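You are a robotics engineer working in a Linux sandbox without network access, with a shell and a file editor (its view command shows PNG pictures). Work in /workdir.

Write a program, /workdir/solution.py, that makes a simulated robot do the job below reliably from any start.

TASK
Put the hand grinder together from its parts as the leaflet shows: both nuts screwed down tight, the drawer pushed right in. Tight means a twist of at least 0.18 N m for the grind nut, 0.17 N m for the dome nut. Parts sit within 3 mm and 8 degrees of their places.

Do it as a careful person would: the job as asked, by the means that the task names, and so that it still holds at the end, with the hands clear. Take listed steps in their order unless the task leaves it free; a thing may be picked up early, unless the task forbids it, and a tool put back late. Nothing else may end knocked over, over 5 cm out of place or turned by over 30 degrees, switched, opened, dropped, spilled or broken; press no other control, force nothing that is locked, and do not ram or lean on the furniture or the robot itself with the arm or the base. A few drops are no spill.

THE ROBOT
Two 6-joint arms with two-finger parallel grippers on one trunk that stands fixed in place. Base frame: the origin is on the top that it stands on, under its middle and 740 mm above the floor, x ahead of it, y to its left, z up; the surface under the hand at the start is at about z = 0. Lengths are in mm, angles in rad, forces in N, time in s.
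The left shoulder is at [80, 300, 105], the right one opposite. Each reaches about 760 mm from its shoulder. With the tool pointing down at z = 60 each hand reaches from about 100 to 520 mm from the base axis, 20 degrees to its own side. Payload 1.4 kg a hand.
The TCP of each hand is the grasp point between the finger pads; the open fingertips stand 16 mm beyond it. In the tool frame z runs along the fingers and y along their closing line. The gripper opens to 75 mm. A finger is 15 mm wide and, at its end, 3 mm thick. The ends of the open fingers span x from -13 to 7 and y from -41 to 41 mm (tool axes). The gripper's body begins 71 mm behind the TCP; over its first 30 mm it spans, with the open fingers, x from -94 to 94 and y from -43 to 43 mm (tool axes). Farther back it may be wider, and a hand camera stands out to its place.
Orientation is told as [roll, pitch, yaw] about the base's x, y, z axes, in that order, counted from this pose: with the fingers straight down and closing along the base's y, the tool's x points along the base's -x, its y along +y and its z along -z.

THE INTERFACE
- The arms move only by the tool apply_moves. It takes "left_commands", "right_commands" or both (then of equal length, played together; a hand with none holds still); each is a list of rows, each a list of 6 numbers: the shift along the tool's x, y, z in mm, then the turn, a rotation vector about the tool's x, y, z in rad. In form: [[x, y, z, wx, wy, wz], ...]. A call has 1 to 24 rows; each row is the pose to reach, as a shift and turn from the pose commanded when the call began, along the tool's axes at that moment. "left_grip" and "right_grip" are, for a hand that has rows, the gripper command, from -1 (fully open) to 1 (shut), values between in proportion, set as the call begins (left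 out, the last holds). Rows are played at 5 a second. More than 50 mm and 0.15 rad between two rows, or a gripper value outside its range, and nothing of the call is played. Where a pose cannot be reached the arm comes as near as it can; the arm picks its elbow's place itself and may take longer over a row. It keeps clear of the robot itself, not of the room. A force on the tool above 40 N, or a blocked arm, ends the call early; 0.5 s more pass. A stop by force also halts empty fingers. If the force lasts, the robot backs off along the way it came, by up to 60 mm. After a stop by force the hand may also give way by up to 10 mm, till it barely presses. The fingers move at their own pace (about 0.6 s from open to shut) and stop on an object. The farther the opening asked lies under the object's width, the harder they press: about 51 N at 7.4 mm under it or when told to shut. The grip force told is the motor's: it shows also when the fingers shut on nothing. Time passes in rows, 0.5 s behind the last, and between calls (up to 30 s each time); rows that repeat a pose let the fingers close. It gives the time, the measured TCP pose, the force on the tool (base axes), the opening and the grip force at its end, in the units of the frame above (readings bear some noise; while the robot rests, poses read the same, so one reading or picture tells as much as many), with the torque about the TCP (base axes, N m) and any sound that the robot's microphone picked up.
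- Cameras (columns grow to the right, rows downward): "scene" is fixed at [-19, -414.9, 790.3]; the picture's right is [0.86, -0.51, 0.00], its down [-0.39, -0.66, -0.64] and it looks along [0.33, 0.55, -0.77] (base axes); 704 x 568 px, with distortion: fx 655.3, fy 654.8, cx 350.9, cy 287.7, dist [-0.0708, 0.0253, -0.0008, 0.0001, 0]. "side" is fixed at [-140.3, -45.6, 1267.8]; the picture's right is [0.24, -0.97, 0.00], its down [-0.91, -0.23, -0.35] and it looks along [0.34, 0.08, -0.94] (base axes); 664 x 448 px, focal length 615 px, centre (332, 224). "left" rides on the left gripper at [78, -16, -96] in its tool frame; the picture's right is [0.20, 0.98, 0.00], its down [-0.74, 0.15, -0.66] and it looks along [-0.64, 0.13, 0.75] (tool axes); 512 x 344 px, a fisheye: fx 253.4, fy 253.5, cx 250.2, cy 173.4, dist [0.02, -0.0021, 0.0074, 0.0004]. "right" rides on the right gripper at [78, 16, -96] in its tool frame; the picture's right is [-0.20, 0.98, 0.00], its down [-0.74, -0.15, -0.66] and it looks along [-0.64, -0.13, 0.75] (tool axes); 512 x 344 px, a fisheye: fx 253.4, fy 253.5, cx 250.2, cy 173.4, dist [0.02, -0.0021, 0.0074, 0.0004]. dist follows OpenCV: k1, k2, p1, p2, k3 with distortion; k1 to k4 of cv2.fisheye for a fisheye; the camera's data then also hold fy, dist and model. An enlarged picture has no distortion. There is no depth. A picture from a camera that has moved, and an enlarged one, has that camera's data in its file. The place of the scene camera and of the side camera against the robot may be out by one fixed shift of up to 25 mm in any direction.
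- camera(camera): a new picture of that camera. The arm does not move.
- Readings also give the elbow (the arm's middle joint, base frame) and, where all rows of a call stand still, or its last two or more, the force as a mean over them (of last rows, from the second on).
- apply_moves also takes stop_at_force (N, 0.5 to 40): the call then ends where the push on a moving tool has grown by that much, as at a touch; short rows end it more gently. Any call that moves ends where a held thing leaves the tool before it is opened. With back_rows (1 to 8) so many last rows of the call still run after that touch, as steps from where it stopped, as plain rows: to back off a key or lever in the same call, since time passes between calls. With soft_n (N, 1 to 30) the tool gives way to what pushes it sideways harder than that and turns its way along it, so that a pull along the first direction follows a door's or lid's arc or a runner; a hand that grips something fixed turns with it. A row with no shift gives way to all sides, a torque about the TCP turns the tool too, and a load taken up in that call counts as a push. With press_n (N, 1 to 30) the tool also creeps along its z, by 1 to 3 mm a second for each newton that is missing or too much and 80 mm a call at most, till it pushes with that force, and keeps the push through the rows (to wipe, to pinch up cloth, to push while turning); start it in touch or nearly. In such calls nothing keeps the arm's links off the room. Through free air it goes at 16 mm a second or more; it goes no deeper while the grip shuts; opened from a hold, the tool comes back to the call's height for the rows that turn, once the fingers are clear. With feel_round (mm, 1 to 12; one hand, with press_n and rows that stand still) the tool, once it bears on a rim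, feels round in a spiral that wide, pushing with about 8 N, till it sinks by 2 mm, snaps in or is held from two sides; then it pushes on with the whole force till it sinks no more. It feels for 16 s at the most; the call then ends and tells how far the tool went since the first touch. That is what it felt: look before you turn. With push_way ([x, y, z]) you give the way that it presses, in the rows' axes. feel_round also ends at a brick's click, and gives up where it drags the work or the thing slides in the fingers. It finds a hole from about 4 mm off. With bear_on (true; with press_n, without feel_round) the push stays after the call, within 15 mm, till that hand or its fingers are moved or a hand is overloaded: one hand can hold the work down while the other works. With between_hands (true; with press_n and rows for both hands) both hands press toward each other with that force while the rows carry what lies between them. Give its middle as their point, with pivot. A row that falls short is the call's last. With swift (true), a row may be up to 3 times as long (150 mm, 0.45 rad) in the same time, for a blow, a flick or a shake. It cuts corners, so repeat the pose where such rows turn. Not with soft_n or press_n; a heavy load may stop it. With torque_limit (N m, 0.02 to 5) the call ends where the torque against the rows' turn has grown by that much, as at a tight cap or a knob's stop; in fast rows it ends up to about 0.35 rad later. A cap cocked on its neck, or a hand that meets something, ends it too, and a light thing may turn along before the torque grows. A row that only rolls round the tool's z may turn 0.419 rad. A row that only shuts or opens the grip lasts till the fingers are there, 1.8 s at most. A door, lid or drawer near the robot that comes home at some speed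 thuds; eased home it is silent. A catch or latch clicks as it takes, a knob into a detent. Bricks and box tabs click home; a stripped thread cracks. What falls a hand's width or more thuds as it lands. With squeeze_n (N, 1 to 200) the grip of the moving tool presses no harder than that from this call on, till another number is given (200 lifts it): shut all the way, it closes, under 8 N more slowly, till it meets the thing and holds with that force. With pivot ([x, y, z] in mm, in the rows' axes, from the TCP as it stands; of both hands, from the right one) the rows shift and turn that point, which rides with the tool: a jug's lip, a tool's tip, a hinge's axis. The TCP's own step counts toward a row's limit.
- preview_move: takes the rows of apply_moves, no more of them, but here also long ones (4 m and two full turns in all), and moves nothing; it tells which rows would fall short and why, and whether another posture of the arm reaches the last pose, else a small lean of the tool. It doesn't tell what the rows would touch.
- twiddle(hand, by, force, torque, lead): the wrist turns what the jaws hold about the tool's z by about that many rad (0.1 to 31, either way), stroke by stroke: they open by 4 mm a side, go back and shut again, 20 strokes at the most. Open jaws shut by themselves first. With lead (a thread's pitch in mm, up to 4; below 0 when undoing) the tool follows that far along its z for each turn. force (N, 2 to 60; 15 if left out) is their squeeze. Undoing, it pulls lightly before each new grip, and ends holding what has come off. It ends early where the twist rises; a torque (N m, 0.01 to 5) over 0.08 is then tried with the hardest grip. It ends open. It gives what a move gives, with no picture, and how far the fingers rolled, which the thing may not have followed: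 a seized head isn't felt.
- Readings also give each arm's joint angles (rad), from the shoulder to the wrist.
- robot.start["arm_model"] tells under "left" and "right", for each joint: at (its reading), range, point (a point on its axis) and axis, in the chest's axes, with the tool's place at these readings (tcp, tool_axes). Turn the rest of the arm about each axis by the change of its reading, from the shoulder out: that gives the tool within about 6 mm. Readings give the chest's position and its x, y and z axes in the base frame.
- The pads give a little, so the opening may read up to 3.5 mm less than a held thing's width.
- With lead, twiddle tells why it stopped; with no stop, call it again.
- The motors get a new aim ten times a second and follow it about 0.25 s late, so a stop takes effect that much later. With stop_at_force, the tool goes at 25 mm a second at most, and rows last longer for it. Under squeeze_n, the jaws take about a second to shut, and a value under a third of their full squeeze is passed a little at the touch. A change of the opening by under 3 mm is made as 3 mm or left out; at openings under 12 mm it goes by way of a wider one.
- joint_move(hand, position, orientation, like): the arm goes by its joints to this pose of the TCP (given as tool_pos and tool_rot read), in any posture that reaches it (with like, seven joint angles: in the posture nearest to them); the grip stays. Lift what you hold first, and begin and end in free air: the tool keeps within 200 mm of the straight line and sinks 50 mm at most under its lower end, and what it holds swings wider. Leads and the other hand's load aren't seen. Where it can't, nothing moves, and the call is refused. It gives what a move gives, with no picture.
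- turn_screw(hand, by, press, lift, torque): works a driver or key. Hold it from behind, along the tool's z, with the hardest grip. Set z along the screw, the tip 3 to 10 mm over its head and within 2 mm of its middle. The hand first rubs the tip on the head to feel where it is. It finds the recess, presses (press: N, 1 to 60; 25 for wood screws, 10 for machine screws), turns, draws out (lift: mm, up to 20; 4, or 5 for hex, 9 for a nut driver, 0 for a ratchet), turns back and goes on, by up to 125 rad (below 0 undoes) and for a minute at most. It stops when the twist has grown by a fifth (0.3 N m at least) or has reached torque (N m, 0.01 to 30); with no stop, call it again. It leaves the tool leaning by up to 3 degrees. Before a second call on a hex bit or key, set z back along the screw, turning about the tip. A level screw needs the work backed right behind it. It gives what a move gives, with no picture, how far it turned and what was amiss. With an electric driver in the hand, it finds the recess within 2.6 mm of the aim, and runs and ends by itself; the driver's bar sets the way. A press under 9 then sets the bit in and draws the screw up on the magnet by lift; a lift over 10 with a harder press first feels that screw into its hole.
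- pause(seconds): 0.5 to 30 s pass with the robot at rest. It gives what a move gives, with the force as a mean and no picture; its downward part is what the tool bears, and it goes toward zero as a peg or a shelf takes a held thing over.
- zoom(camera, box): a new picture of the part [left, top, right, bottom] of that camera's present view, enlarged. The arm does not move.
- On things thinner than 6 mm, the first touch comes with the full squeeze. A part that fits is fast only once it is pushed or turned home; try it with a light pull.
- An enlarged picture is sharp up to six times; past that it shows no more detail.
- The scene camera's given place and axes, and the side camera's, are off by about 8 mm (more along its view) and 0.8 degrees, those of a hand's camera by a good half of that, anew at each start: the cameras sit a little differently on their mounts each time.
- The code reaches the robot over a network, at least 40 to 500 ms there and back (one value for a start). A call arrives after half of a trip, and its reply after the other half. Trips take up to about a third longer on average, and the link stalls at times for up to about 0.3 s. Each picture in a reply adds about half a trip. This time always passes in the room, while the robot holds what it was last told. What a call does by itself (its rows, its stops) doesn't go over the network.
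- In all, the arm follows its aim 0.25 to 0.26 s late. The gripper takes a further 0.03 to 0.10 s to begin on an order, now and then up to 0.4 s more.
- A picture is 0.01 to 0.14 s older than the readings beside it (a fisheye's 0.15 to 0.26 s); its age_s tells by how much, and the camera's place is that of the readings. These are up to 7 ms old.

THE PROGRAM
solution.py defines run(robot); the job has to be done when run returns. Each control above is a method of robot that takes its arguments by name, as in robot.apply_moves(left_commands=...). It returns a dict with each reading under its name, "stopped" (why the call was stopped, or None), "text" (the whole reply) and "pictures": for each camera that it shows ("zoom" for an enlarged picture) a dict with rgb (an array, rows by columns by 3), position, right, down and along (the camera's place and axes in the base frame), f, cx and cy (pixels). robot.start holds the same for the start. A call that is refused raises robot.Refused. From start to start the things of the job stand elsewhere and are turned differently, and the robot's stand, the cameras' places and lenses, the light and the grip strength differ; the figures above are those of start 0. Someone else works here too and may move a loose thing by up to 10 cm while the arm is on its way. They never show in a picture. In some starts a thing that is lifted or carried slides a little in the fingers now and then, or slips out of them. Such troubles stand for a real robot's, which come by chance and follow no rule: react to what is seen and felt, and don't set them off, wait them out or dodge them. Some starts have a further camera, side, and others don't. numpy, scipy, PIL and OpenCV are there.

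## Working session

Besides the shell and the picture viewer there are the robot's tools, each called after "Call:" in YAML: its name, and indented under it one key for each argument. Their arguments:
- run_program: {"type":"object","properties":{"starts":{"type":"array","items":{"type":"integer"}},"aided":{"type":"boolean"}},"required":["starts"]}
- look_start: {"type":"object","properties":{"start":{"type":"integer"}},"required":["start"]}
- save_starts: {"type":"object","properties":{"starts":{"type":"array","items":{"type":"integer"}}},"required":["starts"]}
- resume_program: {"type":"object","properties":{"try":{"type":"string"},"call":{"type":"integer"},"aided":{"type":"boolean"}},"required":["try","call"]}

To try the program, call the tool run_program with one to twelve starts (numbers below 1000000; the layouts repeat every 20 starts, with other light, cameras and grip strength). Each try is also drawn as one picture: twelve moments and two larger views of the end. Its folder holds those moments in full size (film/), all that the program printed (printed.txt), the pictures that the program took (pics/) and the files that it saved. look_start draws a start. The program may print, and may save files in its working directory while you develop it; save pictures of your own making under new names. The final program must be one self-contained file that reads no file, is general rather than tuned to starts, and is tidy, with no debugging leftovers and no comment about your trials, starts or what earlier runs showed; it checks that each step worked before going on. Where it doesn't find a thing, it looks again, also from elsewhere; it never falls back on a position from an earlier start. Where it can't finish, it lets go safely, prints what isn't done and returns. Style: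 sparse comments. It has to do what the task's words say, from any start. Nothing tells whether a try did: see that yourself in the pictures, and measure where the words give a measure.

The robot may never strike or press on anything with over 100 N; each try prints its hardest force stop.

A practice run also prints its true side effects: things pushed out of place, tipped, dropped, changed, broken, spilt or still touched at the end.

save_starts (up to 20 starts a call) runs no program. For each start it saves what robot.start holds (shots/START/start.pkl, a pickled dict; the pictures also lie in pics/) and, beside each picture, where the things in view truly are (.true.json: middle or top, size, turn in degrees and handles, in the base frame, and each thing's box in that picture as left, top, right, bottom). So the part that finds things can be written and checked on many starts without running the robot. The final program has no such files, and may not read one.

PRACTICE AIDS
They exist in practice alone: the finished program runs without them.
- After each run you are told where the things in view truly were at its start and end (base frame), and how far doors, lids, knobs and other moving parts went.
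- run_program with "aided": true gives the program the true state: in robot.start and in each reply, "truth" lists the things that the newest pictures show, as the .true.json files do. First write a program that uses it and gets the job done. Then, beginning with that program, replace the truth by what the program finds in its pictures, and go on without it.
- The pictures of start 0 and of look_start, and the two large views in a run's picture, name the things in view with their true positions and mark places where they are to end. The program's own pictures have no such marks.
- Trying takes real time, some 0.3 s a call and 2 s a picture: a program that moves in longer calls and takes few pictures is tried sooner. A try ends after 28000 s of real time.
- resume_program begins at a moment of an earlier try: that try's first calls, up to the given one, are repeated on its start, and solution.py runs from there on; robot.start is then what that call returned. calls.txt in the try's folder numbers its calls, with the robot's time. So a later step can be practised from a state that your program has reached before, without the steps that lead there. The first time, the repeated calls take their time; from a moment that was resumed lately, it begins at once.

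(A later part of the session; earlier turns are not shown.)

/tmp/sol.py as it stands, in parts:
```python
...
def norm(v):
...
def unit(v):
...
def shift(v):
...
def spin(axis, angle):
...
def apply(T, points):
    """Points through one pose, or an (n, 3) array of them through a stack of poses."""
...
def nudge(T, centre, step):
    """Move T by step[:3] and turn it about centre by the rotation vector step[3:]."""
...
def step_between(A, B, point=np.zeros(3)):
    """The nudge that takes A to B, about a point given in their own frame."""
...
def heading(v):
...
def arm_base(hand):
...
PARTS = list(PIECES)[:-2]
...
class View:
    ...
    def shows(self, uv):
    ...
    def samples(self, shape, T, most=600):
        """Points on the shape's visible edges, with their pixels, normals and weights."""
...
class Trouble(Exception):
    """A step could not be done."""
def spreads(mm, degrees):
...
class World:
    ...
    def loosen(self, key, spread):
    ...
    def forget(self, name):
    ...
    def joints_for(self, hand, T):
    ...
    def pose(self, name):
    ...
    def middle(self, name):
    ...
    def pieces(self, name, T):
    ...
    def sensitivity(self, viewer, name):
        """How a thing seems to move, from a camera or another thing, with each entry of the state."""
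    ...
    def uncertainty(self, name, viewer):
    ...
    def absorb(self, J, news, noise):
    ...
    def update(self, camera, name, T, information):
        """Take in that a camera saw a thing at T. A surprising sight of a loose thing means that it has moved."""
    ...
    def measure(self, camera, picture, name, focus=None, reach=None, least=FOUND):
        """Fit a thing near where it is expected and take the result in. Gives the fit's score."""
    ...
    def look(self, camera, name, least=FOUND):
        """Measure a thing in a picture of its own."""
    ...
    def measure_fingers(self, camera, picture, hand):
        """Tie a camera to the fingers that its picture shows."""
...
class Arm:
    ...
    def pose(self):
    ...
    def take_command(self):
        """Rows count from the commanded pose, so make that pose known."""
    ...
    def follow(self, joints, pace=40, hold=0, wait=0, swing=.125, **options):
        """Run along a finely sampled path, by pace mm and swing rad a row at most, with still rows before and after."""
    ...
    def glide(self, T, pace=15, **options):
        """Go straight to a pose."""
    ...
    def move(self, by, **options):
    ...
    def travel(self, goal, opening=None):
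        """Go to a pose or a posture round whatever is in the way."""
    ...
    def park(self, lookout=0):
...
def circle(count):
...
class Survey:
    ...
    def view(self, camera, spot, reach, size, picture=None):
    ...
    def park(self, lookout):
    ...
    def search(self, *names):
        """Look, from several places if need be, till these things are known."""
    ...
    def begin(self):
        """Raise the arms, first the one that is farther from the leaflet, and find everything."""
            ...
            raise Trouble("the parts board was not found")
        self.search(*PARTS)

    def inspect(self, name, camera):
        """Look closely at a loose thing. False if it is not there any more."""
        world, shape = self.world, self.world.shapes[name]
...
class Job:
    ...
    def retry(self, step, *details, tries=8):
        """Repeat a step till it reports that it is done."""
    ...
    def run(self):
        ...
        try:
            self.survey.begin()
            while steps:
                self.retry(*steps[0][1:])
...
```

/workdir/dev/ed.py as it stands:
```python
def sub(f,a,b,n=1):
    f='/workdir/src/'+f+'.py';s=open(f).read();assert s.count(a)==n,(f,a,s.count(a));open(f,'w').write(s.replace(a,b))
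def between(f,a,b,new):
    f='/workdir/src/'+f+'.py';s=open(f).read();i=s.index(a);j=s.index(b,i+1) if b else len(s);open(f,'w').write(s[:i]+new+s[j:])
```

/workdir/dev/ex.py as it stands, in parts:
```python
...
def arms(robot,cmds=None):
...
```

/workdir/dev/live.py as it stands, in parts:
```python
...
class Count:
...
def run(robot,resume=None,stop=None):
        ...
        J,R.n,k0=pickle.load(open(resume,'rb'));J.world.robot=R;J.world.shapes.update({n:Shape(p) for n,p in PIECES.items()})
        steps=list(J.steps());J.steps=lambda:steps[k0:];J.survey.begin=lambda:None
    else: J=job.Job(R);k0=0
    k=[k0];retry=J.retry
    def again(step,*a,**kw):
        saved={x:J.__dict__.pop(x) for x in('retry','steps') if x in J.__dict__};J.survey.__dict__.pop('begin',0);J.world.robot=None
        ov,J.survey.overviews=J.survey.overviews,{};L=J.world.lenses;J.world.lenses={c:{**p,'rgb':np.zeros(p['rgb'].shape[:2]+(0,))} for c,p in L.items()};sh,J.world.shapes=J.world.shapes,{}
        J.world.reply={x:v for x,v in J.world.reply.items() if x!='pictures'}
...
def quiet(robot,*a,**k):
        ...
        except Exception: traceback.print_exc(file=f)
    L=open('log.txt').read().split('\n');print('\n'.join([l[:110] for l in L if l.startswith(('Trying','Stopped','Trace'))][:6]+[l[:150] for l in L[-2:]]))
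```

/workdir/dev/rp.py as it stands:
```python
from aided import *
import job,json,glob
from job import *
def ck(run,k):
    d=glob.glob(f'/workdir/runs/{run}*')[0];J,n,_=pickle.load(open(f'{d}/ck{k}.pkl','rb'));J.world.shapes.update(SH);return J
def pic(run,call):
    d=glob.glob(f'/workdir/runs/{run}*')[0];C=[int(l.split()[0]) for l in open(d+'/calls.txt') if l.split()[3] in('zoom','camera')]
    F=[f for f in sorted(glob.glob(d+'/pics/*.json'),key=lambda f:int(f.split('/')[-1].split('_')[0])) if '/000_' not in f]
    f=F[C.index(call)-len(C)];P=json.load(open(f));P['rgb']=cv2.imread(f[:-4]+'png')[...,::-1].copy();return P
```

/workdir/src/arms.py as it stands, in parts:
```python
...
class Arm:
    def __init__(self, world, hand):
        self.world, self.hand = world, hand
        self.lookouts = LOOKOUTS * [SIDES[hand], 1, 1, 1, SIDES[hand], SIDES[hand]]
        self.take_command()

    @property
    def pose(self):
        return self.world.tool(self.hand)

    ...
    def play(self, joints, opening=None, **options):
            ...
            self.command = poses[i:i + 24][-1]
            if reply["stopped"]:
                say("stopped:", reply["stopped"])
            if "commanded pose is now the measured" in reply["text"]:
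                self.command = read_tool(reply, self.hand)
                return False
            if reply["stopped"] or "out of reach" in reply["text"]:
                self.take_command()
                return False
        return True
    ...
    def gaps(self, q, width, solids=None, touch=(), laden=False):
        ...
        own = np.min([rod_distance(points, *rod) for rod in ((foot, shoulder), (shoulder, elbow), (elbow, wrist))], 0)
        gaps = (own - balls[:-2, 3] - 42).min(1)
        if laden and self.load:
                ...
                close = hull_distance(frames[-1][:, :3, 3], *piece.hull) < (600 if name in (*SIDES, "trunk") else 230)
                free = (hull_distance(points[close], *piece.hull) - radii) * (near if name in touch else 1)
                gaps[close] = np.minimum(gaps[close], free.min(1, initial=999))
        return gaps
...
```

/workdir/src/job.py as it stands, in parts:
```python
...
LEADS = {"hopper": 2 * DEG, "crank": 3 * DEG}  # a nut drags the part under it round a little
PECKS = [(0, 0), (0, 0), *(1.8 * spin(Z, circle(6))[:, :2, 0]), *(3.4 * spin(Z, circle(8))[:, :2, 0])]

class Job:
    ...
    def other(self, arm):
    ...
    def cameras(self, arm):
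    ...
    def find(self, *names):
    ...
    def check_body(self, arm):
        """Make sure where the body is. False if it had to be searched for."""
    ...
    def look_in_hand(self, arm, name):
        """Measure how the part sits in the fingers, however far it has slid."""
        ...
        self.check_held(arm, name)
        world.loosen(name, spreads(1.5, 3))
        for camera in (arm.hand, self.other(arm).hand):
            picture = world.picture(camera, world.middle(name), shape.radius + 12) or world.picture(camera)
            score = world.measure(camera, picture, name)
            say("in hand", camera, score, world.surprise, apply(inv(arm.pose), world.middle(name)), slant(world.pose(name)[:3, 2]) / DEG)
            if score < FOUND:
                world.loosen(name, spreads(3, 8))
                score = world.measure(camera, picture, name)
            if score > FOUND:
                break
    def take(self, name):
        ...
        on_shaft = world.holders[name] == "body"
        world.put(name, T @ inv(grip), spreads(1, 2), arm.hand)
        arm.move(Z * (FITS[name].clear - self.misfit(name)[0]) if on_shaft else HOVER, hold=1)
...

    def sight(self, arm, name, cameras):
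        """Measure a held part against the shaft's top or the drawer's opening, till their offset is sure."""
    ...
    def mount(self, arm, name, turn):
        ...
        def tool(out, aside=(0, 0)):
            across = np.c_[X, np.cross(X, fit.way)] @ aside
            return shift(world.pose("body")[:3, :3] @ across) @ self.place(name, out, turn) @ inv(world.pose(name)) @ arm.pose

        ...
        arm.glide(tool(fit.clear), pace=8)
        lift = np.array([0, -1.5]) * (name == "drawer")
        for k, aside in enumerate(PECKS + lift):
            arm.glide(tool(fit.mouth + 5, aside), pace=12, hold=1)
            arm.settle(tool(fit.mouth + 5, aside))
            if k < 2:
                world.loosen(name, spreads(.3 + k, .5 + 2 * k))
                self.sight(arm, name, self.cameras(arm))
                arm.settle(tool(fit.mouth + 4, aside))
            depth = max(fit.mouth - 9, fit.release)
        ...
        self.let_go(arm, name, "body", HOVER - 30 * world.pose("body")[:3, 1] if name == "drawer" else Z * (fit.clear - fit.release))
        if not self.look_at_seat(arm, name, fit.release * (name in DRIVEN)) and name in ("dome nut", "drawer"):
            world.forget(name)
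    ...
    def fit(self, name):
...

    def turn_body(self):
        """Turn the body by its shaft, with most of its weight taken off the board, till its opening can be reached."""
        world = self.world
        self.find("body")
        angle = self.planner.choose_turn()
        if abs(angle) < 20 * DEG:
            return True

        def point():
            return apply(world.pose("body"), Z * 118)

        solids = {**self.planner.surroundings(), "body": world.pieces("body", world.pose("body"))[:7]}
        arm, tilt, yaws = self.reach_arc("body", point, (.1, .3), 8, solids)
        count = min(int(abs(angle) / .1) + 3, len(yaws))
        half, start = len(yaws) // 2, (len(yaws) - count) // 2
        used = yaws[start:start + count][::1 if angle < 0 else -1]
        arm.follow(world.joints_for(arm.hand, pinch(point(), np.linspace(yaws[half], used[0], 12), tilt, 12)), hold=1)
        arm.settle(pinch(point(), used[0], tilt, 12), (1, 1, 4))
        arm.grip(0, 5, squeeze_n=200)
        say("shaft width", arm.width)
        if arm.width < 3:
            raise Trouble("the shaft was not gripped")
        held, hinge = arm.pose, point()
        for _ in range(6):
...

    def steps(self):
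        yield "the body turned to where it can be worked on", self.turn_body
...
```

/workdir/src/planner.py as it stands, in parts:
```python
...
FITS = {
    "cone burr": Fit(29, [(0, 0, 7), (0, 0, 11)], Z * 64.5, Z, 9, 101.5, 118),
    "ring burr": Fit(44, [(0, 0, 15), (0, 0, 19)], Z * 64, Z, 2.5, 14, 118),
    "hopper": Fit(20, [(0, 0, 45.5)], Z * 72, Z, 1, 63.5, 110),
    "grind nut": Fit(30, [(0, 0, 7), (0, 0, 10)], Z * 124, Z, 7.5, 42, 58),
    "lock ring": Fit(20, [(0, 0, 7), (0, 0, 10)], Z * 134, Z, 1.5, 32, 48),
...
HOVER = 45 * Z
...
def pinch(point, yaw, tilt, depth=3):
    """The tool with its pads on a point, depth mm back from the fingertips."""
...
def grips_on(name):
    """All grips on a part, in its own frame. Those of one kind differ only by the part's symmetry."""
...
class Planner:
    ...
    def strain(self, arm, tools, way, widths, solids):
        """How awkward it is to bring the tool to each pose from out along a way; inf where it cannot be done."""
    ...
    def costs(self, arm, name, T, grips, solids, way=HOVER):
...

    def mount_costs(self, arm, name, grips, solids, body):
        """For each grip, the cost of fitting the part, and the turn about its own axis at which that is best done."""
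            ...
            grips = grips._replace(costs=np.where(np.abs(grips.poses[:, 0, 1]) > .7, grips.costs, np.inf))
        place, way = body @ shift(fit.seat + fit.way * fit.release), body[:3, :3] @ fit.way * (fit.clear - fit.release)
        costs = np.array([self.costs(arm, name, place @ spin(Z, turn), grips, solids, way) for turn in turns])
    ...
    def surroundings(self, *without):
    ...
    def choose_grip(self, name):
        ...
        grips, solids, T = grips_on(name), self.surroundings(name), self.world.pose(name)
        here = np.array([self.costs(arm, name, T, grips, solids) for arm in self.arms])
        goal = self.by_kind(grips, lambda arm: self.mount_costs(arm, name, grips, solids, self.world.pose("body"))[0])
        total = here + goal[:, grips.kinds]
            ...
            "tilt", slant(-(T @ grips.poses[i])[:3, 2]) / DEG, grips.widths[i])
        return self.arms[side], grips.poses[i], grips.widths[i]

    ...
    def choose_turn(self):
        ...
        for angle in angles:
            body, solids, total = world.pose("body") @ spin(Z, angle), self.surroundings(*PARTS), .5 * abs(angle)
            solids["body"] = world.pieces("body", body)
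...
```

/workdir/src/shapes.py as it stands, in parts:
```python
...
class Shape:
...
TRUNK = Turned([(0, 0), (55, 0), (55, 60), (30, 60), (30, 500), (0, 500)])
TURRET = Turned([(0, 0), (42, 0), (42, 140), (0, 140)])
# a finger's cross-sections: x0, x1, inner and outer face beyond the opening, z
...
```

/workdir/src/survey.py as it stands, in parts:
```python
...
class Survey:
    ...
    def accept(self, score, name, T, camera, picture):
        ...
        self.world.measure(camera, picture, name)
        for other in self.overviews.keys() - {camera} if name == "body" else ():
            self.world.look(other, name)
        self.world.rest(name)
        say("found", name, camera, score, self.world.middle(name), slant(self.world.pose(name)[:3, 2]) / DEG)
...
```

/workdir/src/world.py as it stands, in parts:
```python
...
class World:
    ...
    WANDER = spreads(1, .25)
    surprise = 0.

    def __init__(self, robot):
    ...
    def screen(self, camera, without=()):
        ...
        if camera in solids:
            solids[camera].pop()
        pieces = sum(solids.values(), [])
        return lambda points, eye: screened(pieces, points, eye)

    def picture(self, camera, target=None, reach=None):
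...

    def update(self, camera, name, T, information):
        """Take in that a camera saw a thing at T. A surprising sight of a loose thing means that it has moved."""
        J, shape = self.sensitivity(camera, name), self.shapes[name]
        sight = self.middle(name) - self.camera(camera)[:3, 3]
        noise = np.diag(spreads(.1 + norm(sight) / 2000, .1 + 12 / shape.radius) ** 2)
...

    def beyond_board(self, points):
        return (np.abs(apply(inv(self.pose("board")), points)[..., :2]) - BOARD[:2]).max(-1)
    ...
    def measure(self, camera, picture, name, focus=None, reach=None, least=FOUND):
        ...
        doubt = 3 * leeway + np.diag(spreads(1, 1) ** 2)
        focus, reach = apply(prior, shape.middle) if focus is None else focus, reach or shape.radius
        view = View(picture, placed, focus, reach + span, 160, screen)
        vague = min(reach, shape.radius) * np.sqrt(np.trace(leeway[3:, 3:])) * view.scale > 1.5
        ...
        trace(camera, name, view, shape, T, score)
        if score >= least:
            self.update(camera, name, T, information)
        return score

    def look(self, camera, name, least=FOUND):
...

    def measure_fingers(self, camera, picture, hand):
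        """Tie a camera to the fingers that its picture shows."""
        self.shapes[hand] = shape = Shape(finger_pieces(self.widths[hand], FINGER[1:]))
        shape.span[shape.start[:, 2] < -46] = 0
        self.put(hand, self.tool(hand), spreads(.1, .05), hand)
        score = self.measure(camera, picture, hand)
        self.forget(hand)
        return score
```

```bash
cd /workdir/dev && python3 - <<'E'
from ed import *
sub('arms','gaps = (own - balls[:-2, 3] - 42).min(1)','gaps = (own - balls[:-2, 3] - 46).min(1)')
sub('shapes','TURRET = Turned([(0, 0), (42, 0), (42, 140), (0, 140)])','TURRET = Turned([(0, 0), (46, 0), (46, 140), (0, 140)])')
sub('arms','''                free = (hull_distance(points[close], *piece.hull) - radii) * (near if name in touch else 1)
''','''                berth = 32 * (name in SIDES and piece.hull[0][2, 3] > 260)
                free = (hull_distance(points[close], *piece.hull) - radii - berth) * (near if name in touch else 1)
''')
E
cat > t8.py <<'E'
from rp import *
J=ck('037_start43',1);w=J.world;P=J.planner
for n in('cone burr','dome nut','grind nut'):
  if n not in w.anchors: print(n,'missing');continue
  T=w.pose(n);print(n,w.middle(n),T[:3,2]);g=grips_on(n);sol=P.surroundings(n)
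  for t in(0,12,24):
    o=[]
    for az in circle(8 if t else 1):
        U=nudge(T,w.middle(n),np.r_[0,0,0,spin(Z,az)[:3,0]*t*DEG]);gg=g._replace(poses=inv(T)@U@g.poses)
        c=np.array([P.costs(a,n,T,gg,sol) for a in J.arms]);o.append(f'{np.isfinite(c).sum()}:{c.min():.1f}')
    print(t,*o)
E
python3 t8.py; python3 - <<'E'
from rp import *
J=ck('037_start47',7);w=J.world;P=J.planner;n='drawer';g=grips_on(n);T=w.pose(n);sol=P.surroundings(n);print(T[:3,3],T[:3,2])
for k in [None,*sol]:
    s={a:b for a,b in sol.items() if a!=k};c=np.array([P.costs(a,n,T,g,s) for a in J.arms]);print(k,np.isfinite(c).sum(),end='; ')
E
```

```text
cone burr [148.57 273.17  15.75] [-0.42 -0.05  0.91]
0 0:inf
12 4:2.5 4:3.0 0:inf 0:inf 2:1.7 1:2.7 0:inf 1:2.5
24 0:inf 1:2.3 0:inf 0:inf 1:2.5 0:inf 0:inf 3:2.2
dome nut [ 148.87 -176.61   11.89] [ 0.88 -0.48 -0.02]
0 118:0.6
12 115:0.7 97:0.6 109:0.7 96:0.6 100:0.5 122:0.5 99:0.5 117:0.6
24 111:0.7 118:0.7 102:0.6 112:0.7 115:0.6 110:0.5 121:0.4 108:0.6
grind nut [125.09   3.67   5.  ] [0. 0. 1.]
0 134:0.9
12 103:1.1 87:1.4 75:1.5 79:1.4 113:1.1 33:1.3 24:1.4 30:1.3
24 61:1.0 16:1.7 17:1.8 14:1.7 61:1.0 10:1.7 10:1.5 10:1.7
[ 373.29 -115.98    9.97] [0. 0. 1.]
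None 34; left 34; right 34; board 34; leaflet 34; body 34; hopper 34; crank 34; dome nut 34; grind nut 34; ring burr 34; lock ring 34; cone burr 34; trunk 34; 
```

```bash
cd /workdir/dev && python3 - <<'E'
from ed import *
between('world','    def update(','    def beyond_board','''    def update(self, camera, name, T, information, breadth, whole):
        """Take in that a camera saw a thing, or a part of it, at T. False if that is not to be believed."""
        J, shape = self.sensitivity(camera, name), self.shapes[name]
        sight = self.middle(name) - self.camera(camera)[:3, 3]
        noise = np.diag(spreads(.1 + norm(sight) / 2000, .1 + 12 / shape.radius) ** 2)
        noise[:3, :3] += np.outer(sight, sight) * (.004 + .15 / breadth) ** 2
        noise += np.linalg.inv(information + np.diag(spreads(100, 300) ** -2))
        news = step_between(self.pose(name), T, shape.middle)

        def surprise():
            return news @ np.linalg.solve(J @ self.doubt @ J.T + noise, news)

        self.surprise = surprise()  # dev
        if surprise() > 30:
            if name in PARTS and whole and camera in SIDES and self.holders[name] in (None, "body", camera):
                self.loosen(name, np.abs(news) * (LEVEL if name == "body" else 1))
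            elif name in ("body", "board"):
                self.loosen((camera, "wander" if camera in SIDES else "camera"), spreads(norm(news[:3]) / 2, .3))
        if surprise() > 40:
            say("rejected", camera, name, news, self.surprise)
            return False
        self.absorb(J, news, noise)
        return True

''')
sub('world','    surprise = 0.\n','    surprise = 0.  # dev\n')
sub('world','''        focus, reach = apply(prior, shape.middle) if focus is None else focus, reach or shape.radius
''','''        focus, reach, whole = apply(prior, shape.middle) if focus is None else focus, reach or shape.radius, focus is None
''')
sub('world','''        if score >= least:
            self.update(camera, name, T, information)
        return score
''','''        if score < least:
            return score
        breadth = np.sqrt(2 * np.linalg.eigvalsh(np.cov(view.samples(shape, T)[1].T))[0] + 1) / view.scale
        return score * self.update(camera, name, T, information, focus, breadth, whole)
''')
sub('world','def update(self, camera, name, T, information, breadth, whole):','def update(self, camera, name, T, information, focus, breadth, whole):')
sub('world','sight = self.middle(name) - self.camera(camera)[:3, 3]','sight = focus - self.camera(camera)[:3, 3]')
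between('world','    def measure_fingers',None,'''    def measure_fingers(self, camera, picture, hand):
        """Tie a camera to the fingers that its picture shows."""
        self.shapes["fingers"] = shape = Shape(finger_pieces(self.widths[hand], FINGER[1:]))
        shape.span[shape.start[:, 2] < -46] = 0
        self.put("fingers", self.tool(hand), spreads(.1, .05) if camera == hand else spreads(.5, 1), hand)
        score = self.measure(camera, picture, "fingers")
        self.forget("fingers")
        return score
''')
sub('world','''            solids[camera].pop()
''','''            solids[camera].pop()
        if "fingers" in without:
            del solids[self.holders["fingers"]][:2]
''')
sub('survey','''        for other in self.overviews.keys() - {camera} if name == "body" else ():
            self.world.look(other, name)
''','''        for other in sorted(self.overviews.keys() - {camera}) if name == "body" else ():
            if other not in SIDES:
                self.world.loosen((other, "camera"), spreads(12, .3))
            self.world.look(other, name)
''')
# planner
sub('planner','''        place, way = body @ shift''','''        gone = [part for part in list(FITS)[:list(FITS).index(name)] if self.world.holders.get(part) != "body"]
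        solids = {key: pieces for key, pieces in solids.items() if key not in gone}
        place, way = body @ shift''')
sub('planner','''        here = np.array([self.costs(arm, name, T, grips, solids) for arm in self.arms])
        goal =''','''        here, poses = np.full((2, len(grips.poses)), np.inf), np.array([grips.poses] * 2)
        for skew in (0, .2, .4):
            # in a tight spot, a part is gripped a little askew
            for axis in spin(Z, circle(8 if skew else 1))[:, :3, 0] if here.min() == np.inf else ():
                skewed = nudge(SAME, self.world.shapes[name].middle, np.r_[0, 0, 0, skew * axis @ T[:3, :3]]) @ grips.poses
                costs = np.array([self.costs(arm, name, T, grips._replace(poses=skewed), solids) for arm in self.arms])
                here, poses = np.minimum(here, costs), np.where((costs < here)[..., None, None], skewed, poses)
        goal =''')
sub('planner','return self.arms[side], grips.poses[i], grips.widths[i]','return self.arms[side], poses[side, i], grips.widths[i]')
sub('planner','self.surroundings(*PARTS), .5 * abs(angle)','self.surroundings(*PARTS), .5 * abs(angle) + .8 * (angle != 0)')
open('/workdir/src/planner.py','a').write('''
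    def choose_shove(self, angle):
        """An arm's way to push the body round by a corner, and the motion that this should give it, in its own frame."""
        world, options = self.world, []
        body, solids, others = world.pose("body"), self.surroundings(), self.surroundings("body")
        loose = [name for name in FITS if name in world.anchors]
        for face, arm in itertools.product(spin(Z, circle(4)), self.arms):
            pivot, way = apply(face, (-12, -40 * np.sign(angle), 0)), -face[:3, 0]
            swings = shift(pivot) @ spin(Z, np.linspace(0, angle, 8)) @ shift(-pivot)
            point = apply(body @ face, (73, 43 * np.sign(angle), 57))
            yaw, tilt = np.array(list(itertools.product(np.linspace(-1.5, 1.5, 11), (.1, .3, .5, .7)))).T
            tools = inv(body) @ pinch(point, heading(point - arm_base(arm.hand)) + yaw, tilt, 20)
            balls = hand_balls(arm.hand, 0)
            ahead = apply(tools, balls[:, :3]) @ way + balls[:, 3]
            cost = np.maximum(ahead[:, TIPS:22].max(1) - ahead[:, :TIPS].max(1), 0) / 6
            cost += self.strain(arm, body @ tools, HOVER, (0, 0), solids)
            cost += self.strain(arm, body @ swings[-1] @ shift(8 * way) @ tools, HOVER, (0, 0), others)
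            end = body @ swings[-1]
            foot = world.pieces("body", end)[0].hull
            cost += sum(max(min(world.shapes[name].radius, 40) - hull_distance(world.middle(name), *foot), 0) for name in loose) / 10
            cost += (norm((apply(inv(world.pose("board")), end[:3, 3])[:2] - (0, 30)) * (.5, 1)) / 35) ** 2
            tool = tools[cost.argmin()]
            path = np.array([tool, *(swings @ shift(26 * way) @ tool), swings[-1] @ shift(-4 * way) @ tool])
            options.append((cost.min(), arm, path, swings[-1]))
        say("shoves", np.array([option[0] for option in options]))
        if min(options, key=first)[0] == np.inf:
            raise Trouble("there is no room to turn the body")
        return min(options, key=first)[1:]
''')
between('job','    def turn_body','    def steps','''    def turn_body(self):
        """Push the body round, a stretch at a time, till its opening can be reached."""
        world = self.world
        self.find("body")
        angle = self.planner.choose_turn()
        if angle == 0:
            return True
        arm, path, motion = self.planner.choose_shove(np.sign(angle) * np.clip(abs(angle), .3, .6))
        self.other(arm).park()
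        arm.travel(shift(HOVER) @ world.pose("body") @ path[0], 0)
        if self.check_body(arm):
            body = world.pose("body")
            arm.glide(body @ path[0], hold=1)
            arm.follow(world.joints_for(arm.hand, body @ path[:-1]), pace=5, hold=2)
            say("lag", step_between(body @ path[-2], arm.pose))
            arm.glide(body @ path[-1], pace=8)
            arm.move(HOVER)
            world.put("body", body @ motion, spreads([12, 12, .2], [.1, .1, 8]))
            self.check_body(arm)
            say("shove", arm.hand, angle, step_between(body, body @ motion), step_between(body, world.pose("body")))
        return False

''')
between('job','    def sight','    def mount','''    def sight(self, arm, name):
        """Measure a held part against the shaft's top or the drawer's opening, till their offset is sure."""
        world, shape = self.world, self.world.shapes[name]
        for k, camera in enumerate(self.cameras(arm)):
            own = camera == arm.hand
            target, reach = ((0, -52, 32), 60) if name == "drawer" else (Z * (SHAFT_TOP - 12), 22) if own else (Z * (SHAFT_TOP - 35), 60)
            focus, middle = apply(world.pose("body"), target), world.middle(name)
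            picture = world.picture(camera, (focus + middle) / 2, norm(focus - middle) / 2 + max(shape.radius, reach * .8) + 6)
            scores = []  # dev
            if not own:
                scores += [world.measure_fingers(camera, picture, arm.hand), world.surprise]
            scores += [world.measure(camera, picture, "body", focus, reach), world.surprise]
            scores += [world.measure(camera, picture, name), world.surprise]
            if own and scores[-2] < FOUND:
                self.look_in_hand(arm, name)
            say("sight", camera, np.array(scores), apply(inv(self.place(name)), world.pose(name)[:3, 3]), world.uncertainty(name, "body"))
            if k and world.uncertainty(name, "body") < .7:
                break

''')
sub('job','''        world.loosen(name, spreads(1.5, 3))
        self.sight(arm, name, self.cameras(arm))
''','''        world.loosen(name, spreads(.7, 2))
        self.sight(arm, name)
''')
sub('job','''            if k < 2:
                world.loosen(name, spreads(.3 + k, .5 + 2 * k))
                self.sight(arm, name, self.cameras(arm))
''','''            if k in (0, 1, 6):
                world.loosen(name, spreads(1, 2.5) if k else spreads(.3, .5))
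                world.loosen("body", spreads(.7, .3) * LEVEL * (k > 0))
                self.sight(arm, name)
''')
sub('job','PECKS = [(0, 0), (0, 0), *(1.8 * spin(Z, circle(6))[:, :2, 0]), *(3.4 * spin(Z, circle(8))[:, :2, 0])]',
 'PECKS = 2.1 * np.array([(0, 0), (0, 0), (1, 0), (-1, 0), (2, 0), (-2, 0), (0, 0), (0, 1), (0, -1), (1, 1), (-1, -1), (1, -1), (-1, 1)])')
sub('job','''            across = np.c_[X, np.cross(X, fit.way)] @ aside
            return shift(world.pose("body")[:3, :3] @ across) @ self.place''','''            way = world.pose("body")[:3, :3] @ fit.way
            across = unit(np.cross(way, arm.pose[:3, 1]))
            return shift(np.c_[across, np.cross(way, across)] @ aside + 1.5 * Z * (name == "drawer")) @ self.place''')
sub('job','''        lift = np.array([0, -1.5]) * (name == "drawer")
        for k, aside in enumerate(PECKS + lift):''','''        for k, aside in enumerate(PECKS):''')
sub('job','''        world.loosen(name, spreads(1.5, 3))
        for camera in (arm.hand''','''        world.loosen(name, spreads(.7, 3))
        for camera in (arm.hand''')
sub('job','''            if score < FOUND:
                world.loosen(name, spreads(3, 8))
                score = world.measure(camera, picture, name)
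''','''            for spread in (spreads(2, 5), spreads(4, 12)):
                if score < FOUND:
                    world.loosen(name, spread)
                    score = world.measure(camera, picture, name)
''')
sub('job','world.put(name, T @ inv(grip), spreads(1, 2), arm.hand)','world.put(name, T @ inv(grip), spreads(.8, 2), arm.hand)')
sub('job',' and name in ("dome nut", "drawer"):',' and not name.endswith("burr"):')
sub('job','tries=8','tries=10')
sub('arms','''            if reply["stopped"]:
                say("stopped:", reply["stopped"])
''','''            if reply["stopped"] or "out of reach" in reply["text"]:
                say("stopped:", reply["stopped"] or reply["text"].split("out of reach")[1][:200])
''')
sub('arms','''                self.take_command()
                return False
        return True
''','''                self.take_command()
                self.setbacks += 1
                raise Trouble(f"the {self.hand} arm fell short")
        return True
''')
sub('arms','self.world, self.hand = world, hand','self.world, self.hand, self.setbacks = world, hand, 0')
sub('arms','berth = 32 * (name in SIDES and piece.hull[0][2, 3] > 260)','berth = (name in SIDES) * (32 * (piece.hull[0][2, 3] > 260) + 4 * min(self.setbacks, 4))')
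E
grep -n "def reach_arc" -A18 ../src/job.py | head -5; python3 - <<'E'
from rp import *
for s in(40,46,50):
    J=ck(f'037_start{s}',0);w=J.world;P=J.planner
    for a in J.arms:a.setbacks=0
    for k in range(7):
        an=P.choose_turn()
        if an==0:break
        arm,path,m=P.choose_shove(np.sign(an)*np.clip(abs(an),.3,.6));w.put('body',w.pose('body')@m,spreads(1,1));print('->',s,arm.hand,round(an/DEG),path[0][:3,3].round(),w.pose('body')[:2,3].round())
J=ck('037_start43',1)
for a in J.arms:a.setbacks=0
J.planner.choose_grip('cone burr')
E
```

```text
276:    def reach_arc(self, name, point, tilts, width, solids):
277-        """Bring an open hand round a thing on the shaft, ready for the longest turn."""
278-        arm, tilt, yaws = self.planner.widest_arc(point(), tilts, (width, width + 14), solids)
279-        if arm is None:
280-            raise Trouble(f"there is no room to turn the {name}")
turn costs [ inf  inf 4.32  inf 2.8   inf 2.84  inf 2.78  inf 2.7   inf 2.63  inf 2.95 3.99 3.28 3.66 3.52 3.62 3.46 3.56 3.39 3.49]
shoves [5.34 5.3  4.67 4.57 4.34 4.3  2.57 4.84]
-> 40 left 90 [ 41. -70.  55.] [390.  -5.]
turn costs [1.68]
turn costs [ inf  inf  inf  inf  inf  inf  inf 4.04  inf 3.14 3.73 3.16 3.27 3.09 3.28 3.03 3.21 3.06 3.13 3.39 3.23 3.8  3.57 4.12]
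shoves [3.88  inf 6.92 6.8  5.47 5.08 4.79 3.86]
-> 46 right -120 [-39. -73.  54.] [367.  35.]
turn costs [ inf  inf  inf 3.12  inf 2.85  inf 2.82  inf 2.75  inf 2.68  inf 2.89 4.1  3.23 3.54 4.02 3.58 3.85 3.51 3.55 3.43 3.46]
shoves [2.7  4.71 3.86 4.09 4.2  4.58 3.48 2.98]
-> 46 left -90 [ 71. -47.  55.] [352.  15.]
turn costs [1.68]
turn costs [ inf  inf  inf  inf 3.71  inf 3.15  inf 3.01  inf 2.94  inf 2.85  inf 3.13  inf 3.1   inf 3.45 3.64 3.66 3.38 3.54 3.48]
shoves [3.64 3.7  2.57 2.53 3.09  inf 2.63  inf]
-> 50 right 90 [-46.  70.  55.] [407. 124.]
turn costs [2.57]
grip cone burr right 2.63 1.67 2.63 phi 60.0 tilt 52.92 29.0
```

```bash
cd /workdir/dev && python3 - <<'E'
from ed import *
sub('job','            self.survey.begin()\n','            self.retry(self.survey.begin, tries=3)\n')
sub('survey','''        self.search(*PARTS)

    def inspect''','''        self.search(*PARTS)
        return True

    def inspect''')
s=open('live.py').read()
s=s.replace("    def again(step,*a,**kw):\n","    def again(step,*a,**kw):\n        if step.__name__ in('begin','<lambda>'): return retry(step,*a,**kw)\n").replace("begin=lambda:None","begin=lambda:True")
s=s.replace("[l[:110] for l in L if l.startswith(('Trying','Stopped','Trace'))][:6]+[l[:150] for l in L[-2:]]","list(dict.fromkeys(l[:70] for l in L if l.startswith(('Trying','Stopped','Trace'))))[:5]+[l[:70] for l in L[-2:] if not l.startswith('Stopped')]")
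open('live.py','w').write(s)
E
cd ..; python3 build.py /tmp/sol.py; dev/stub
```

```text
1797 lines
```

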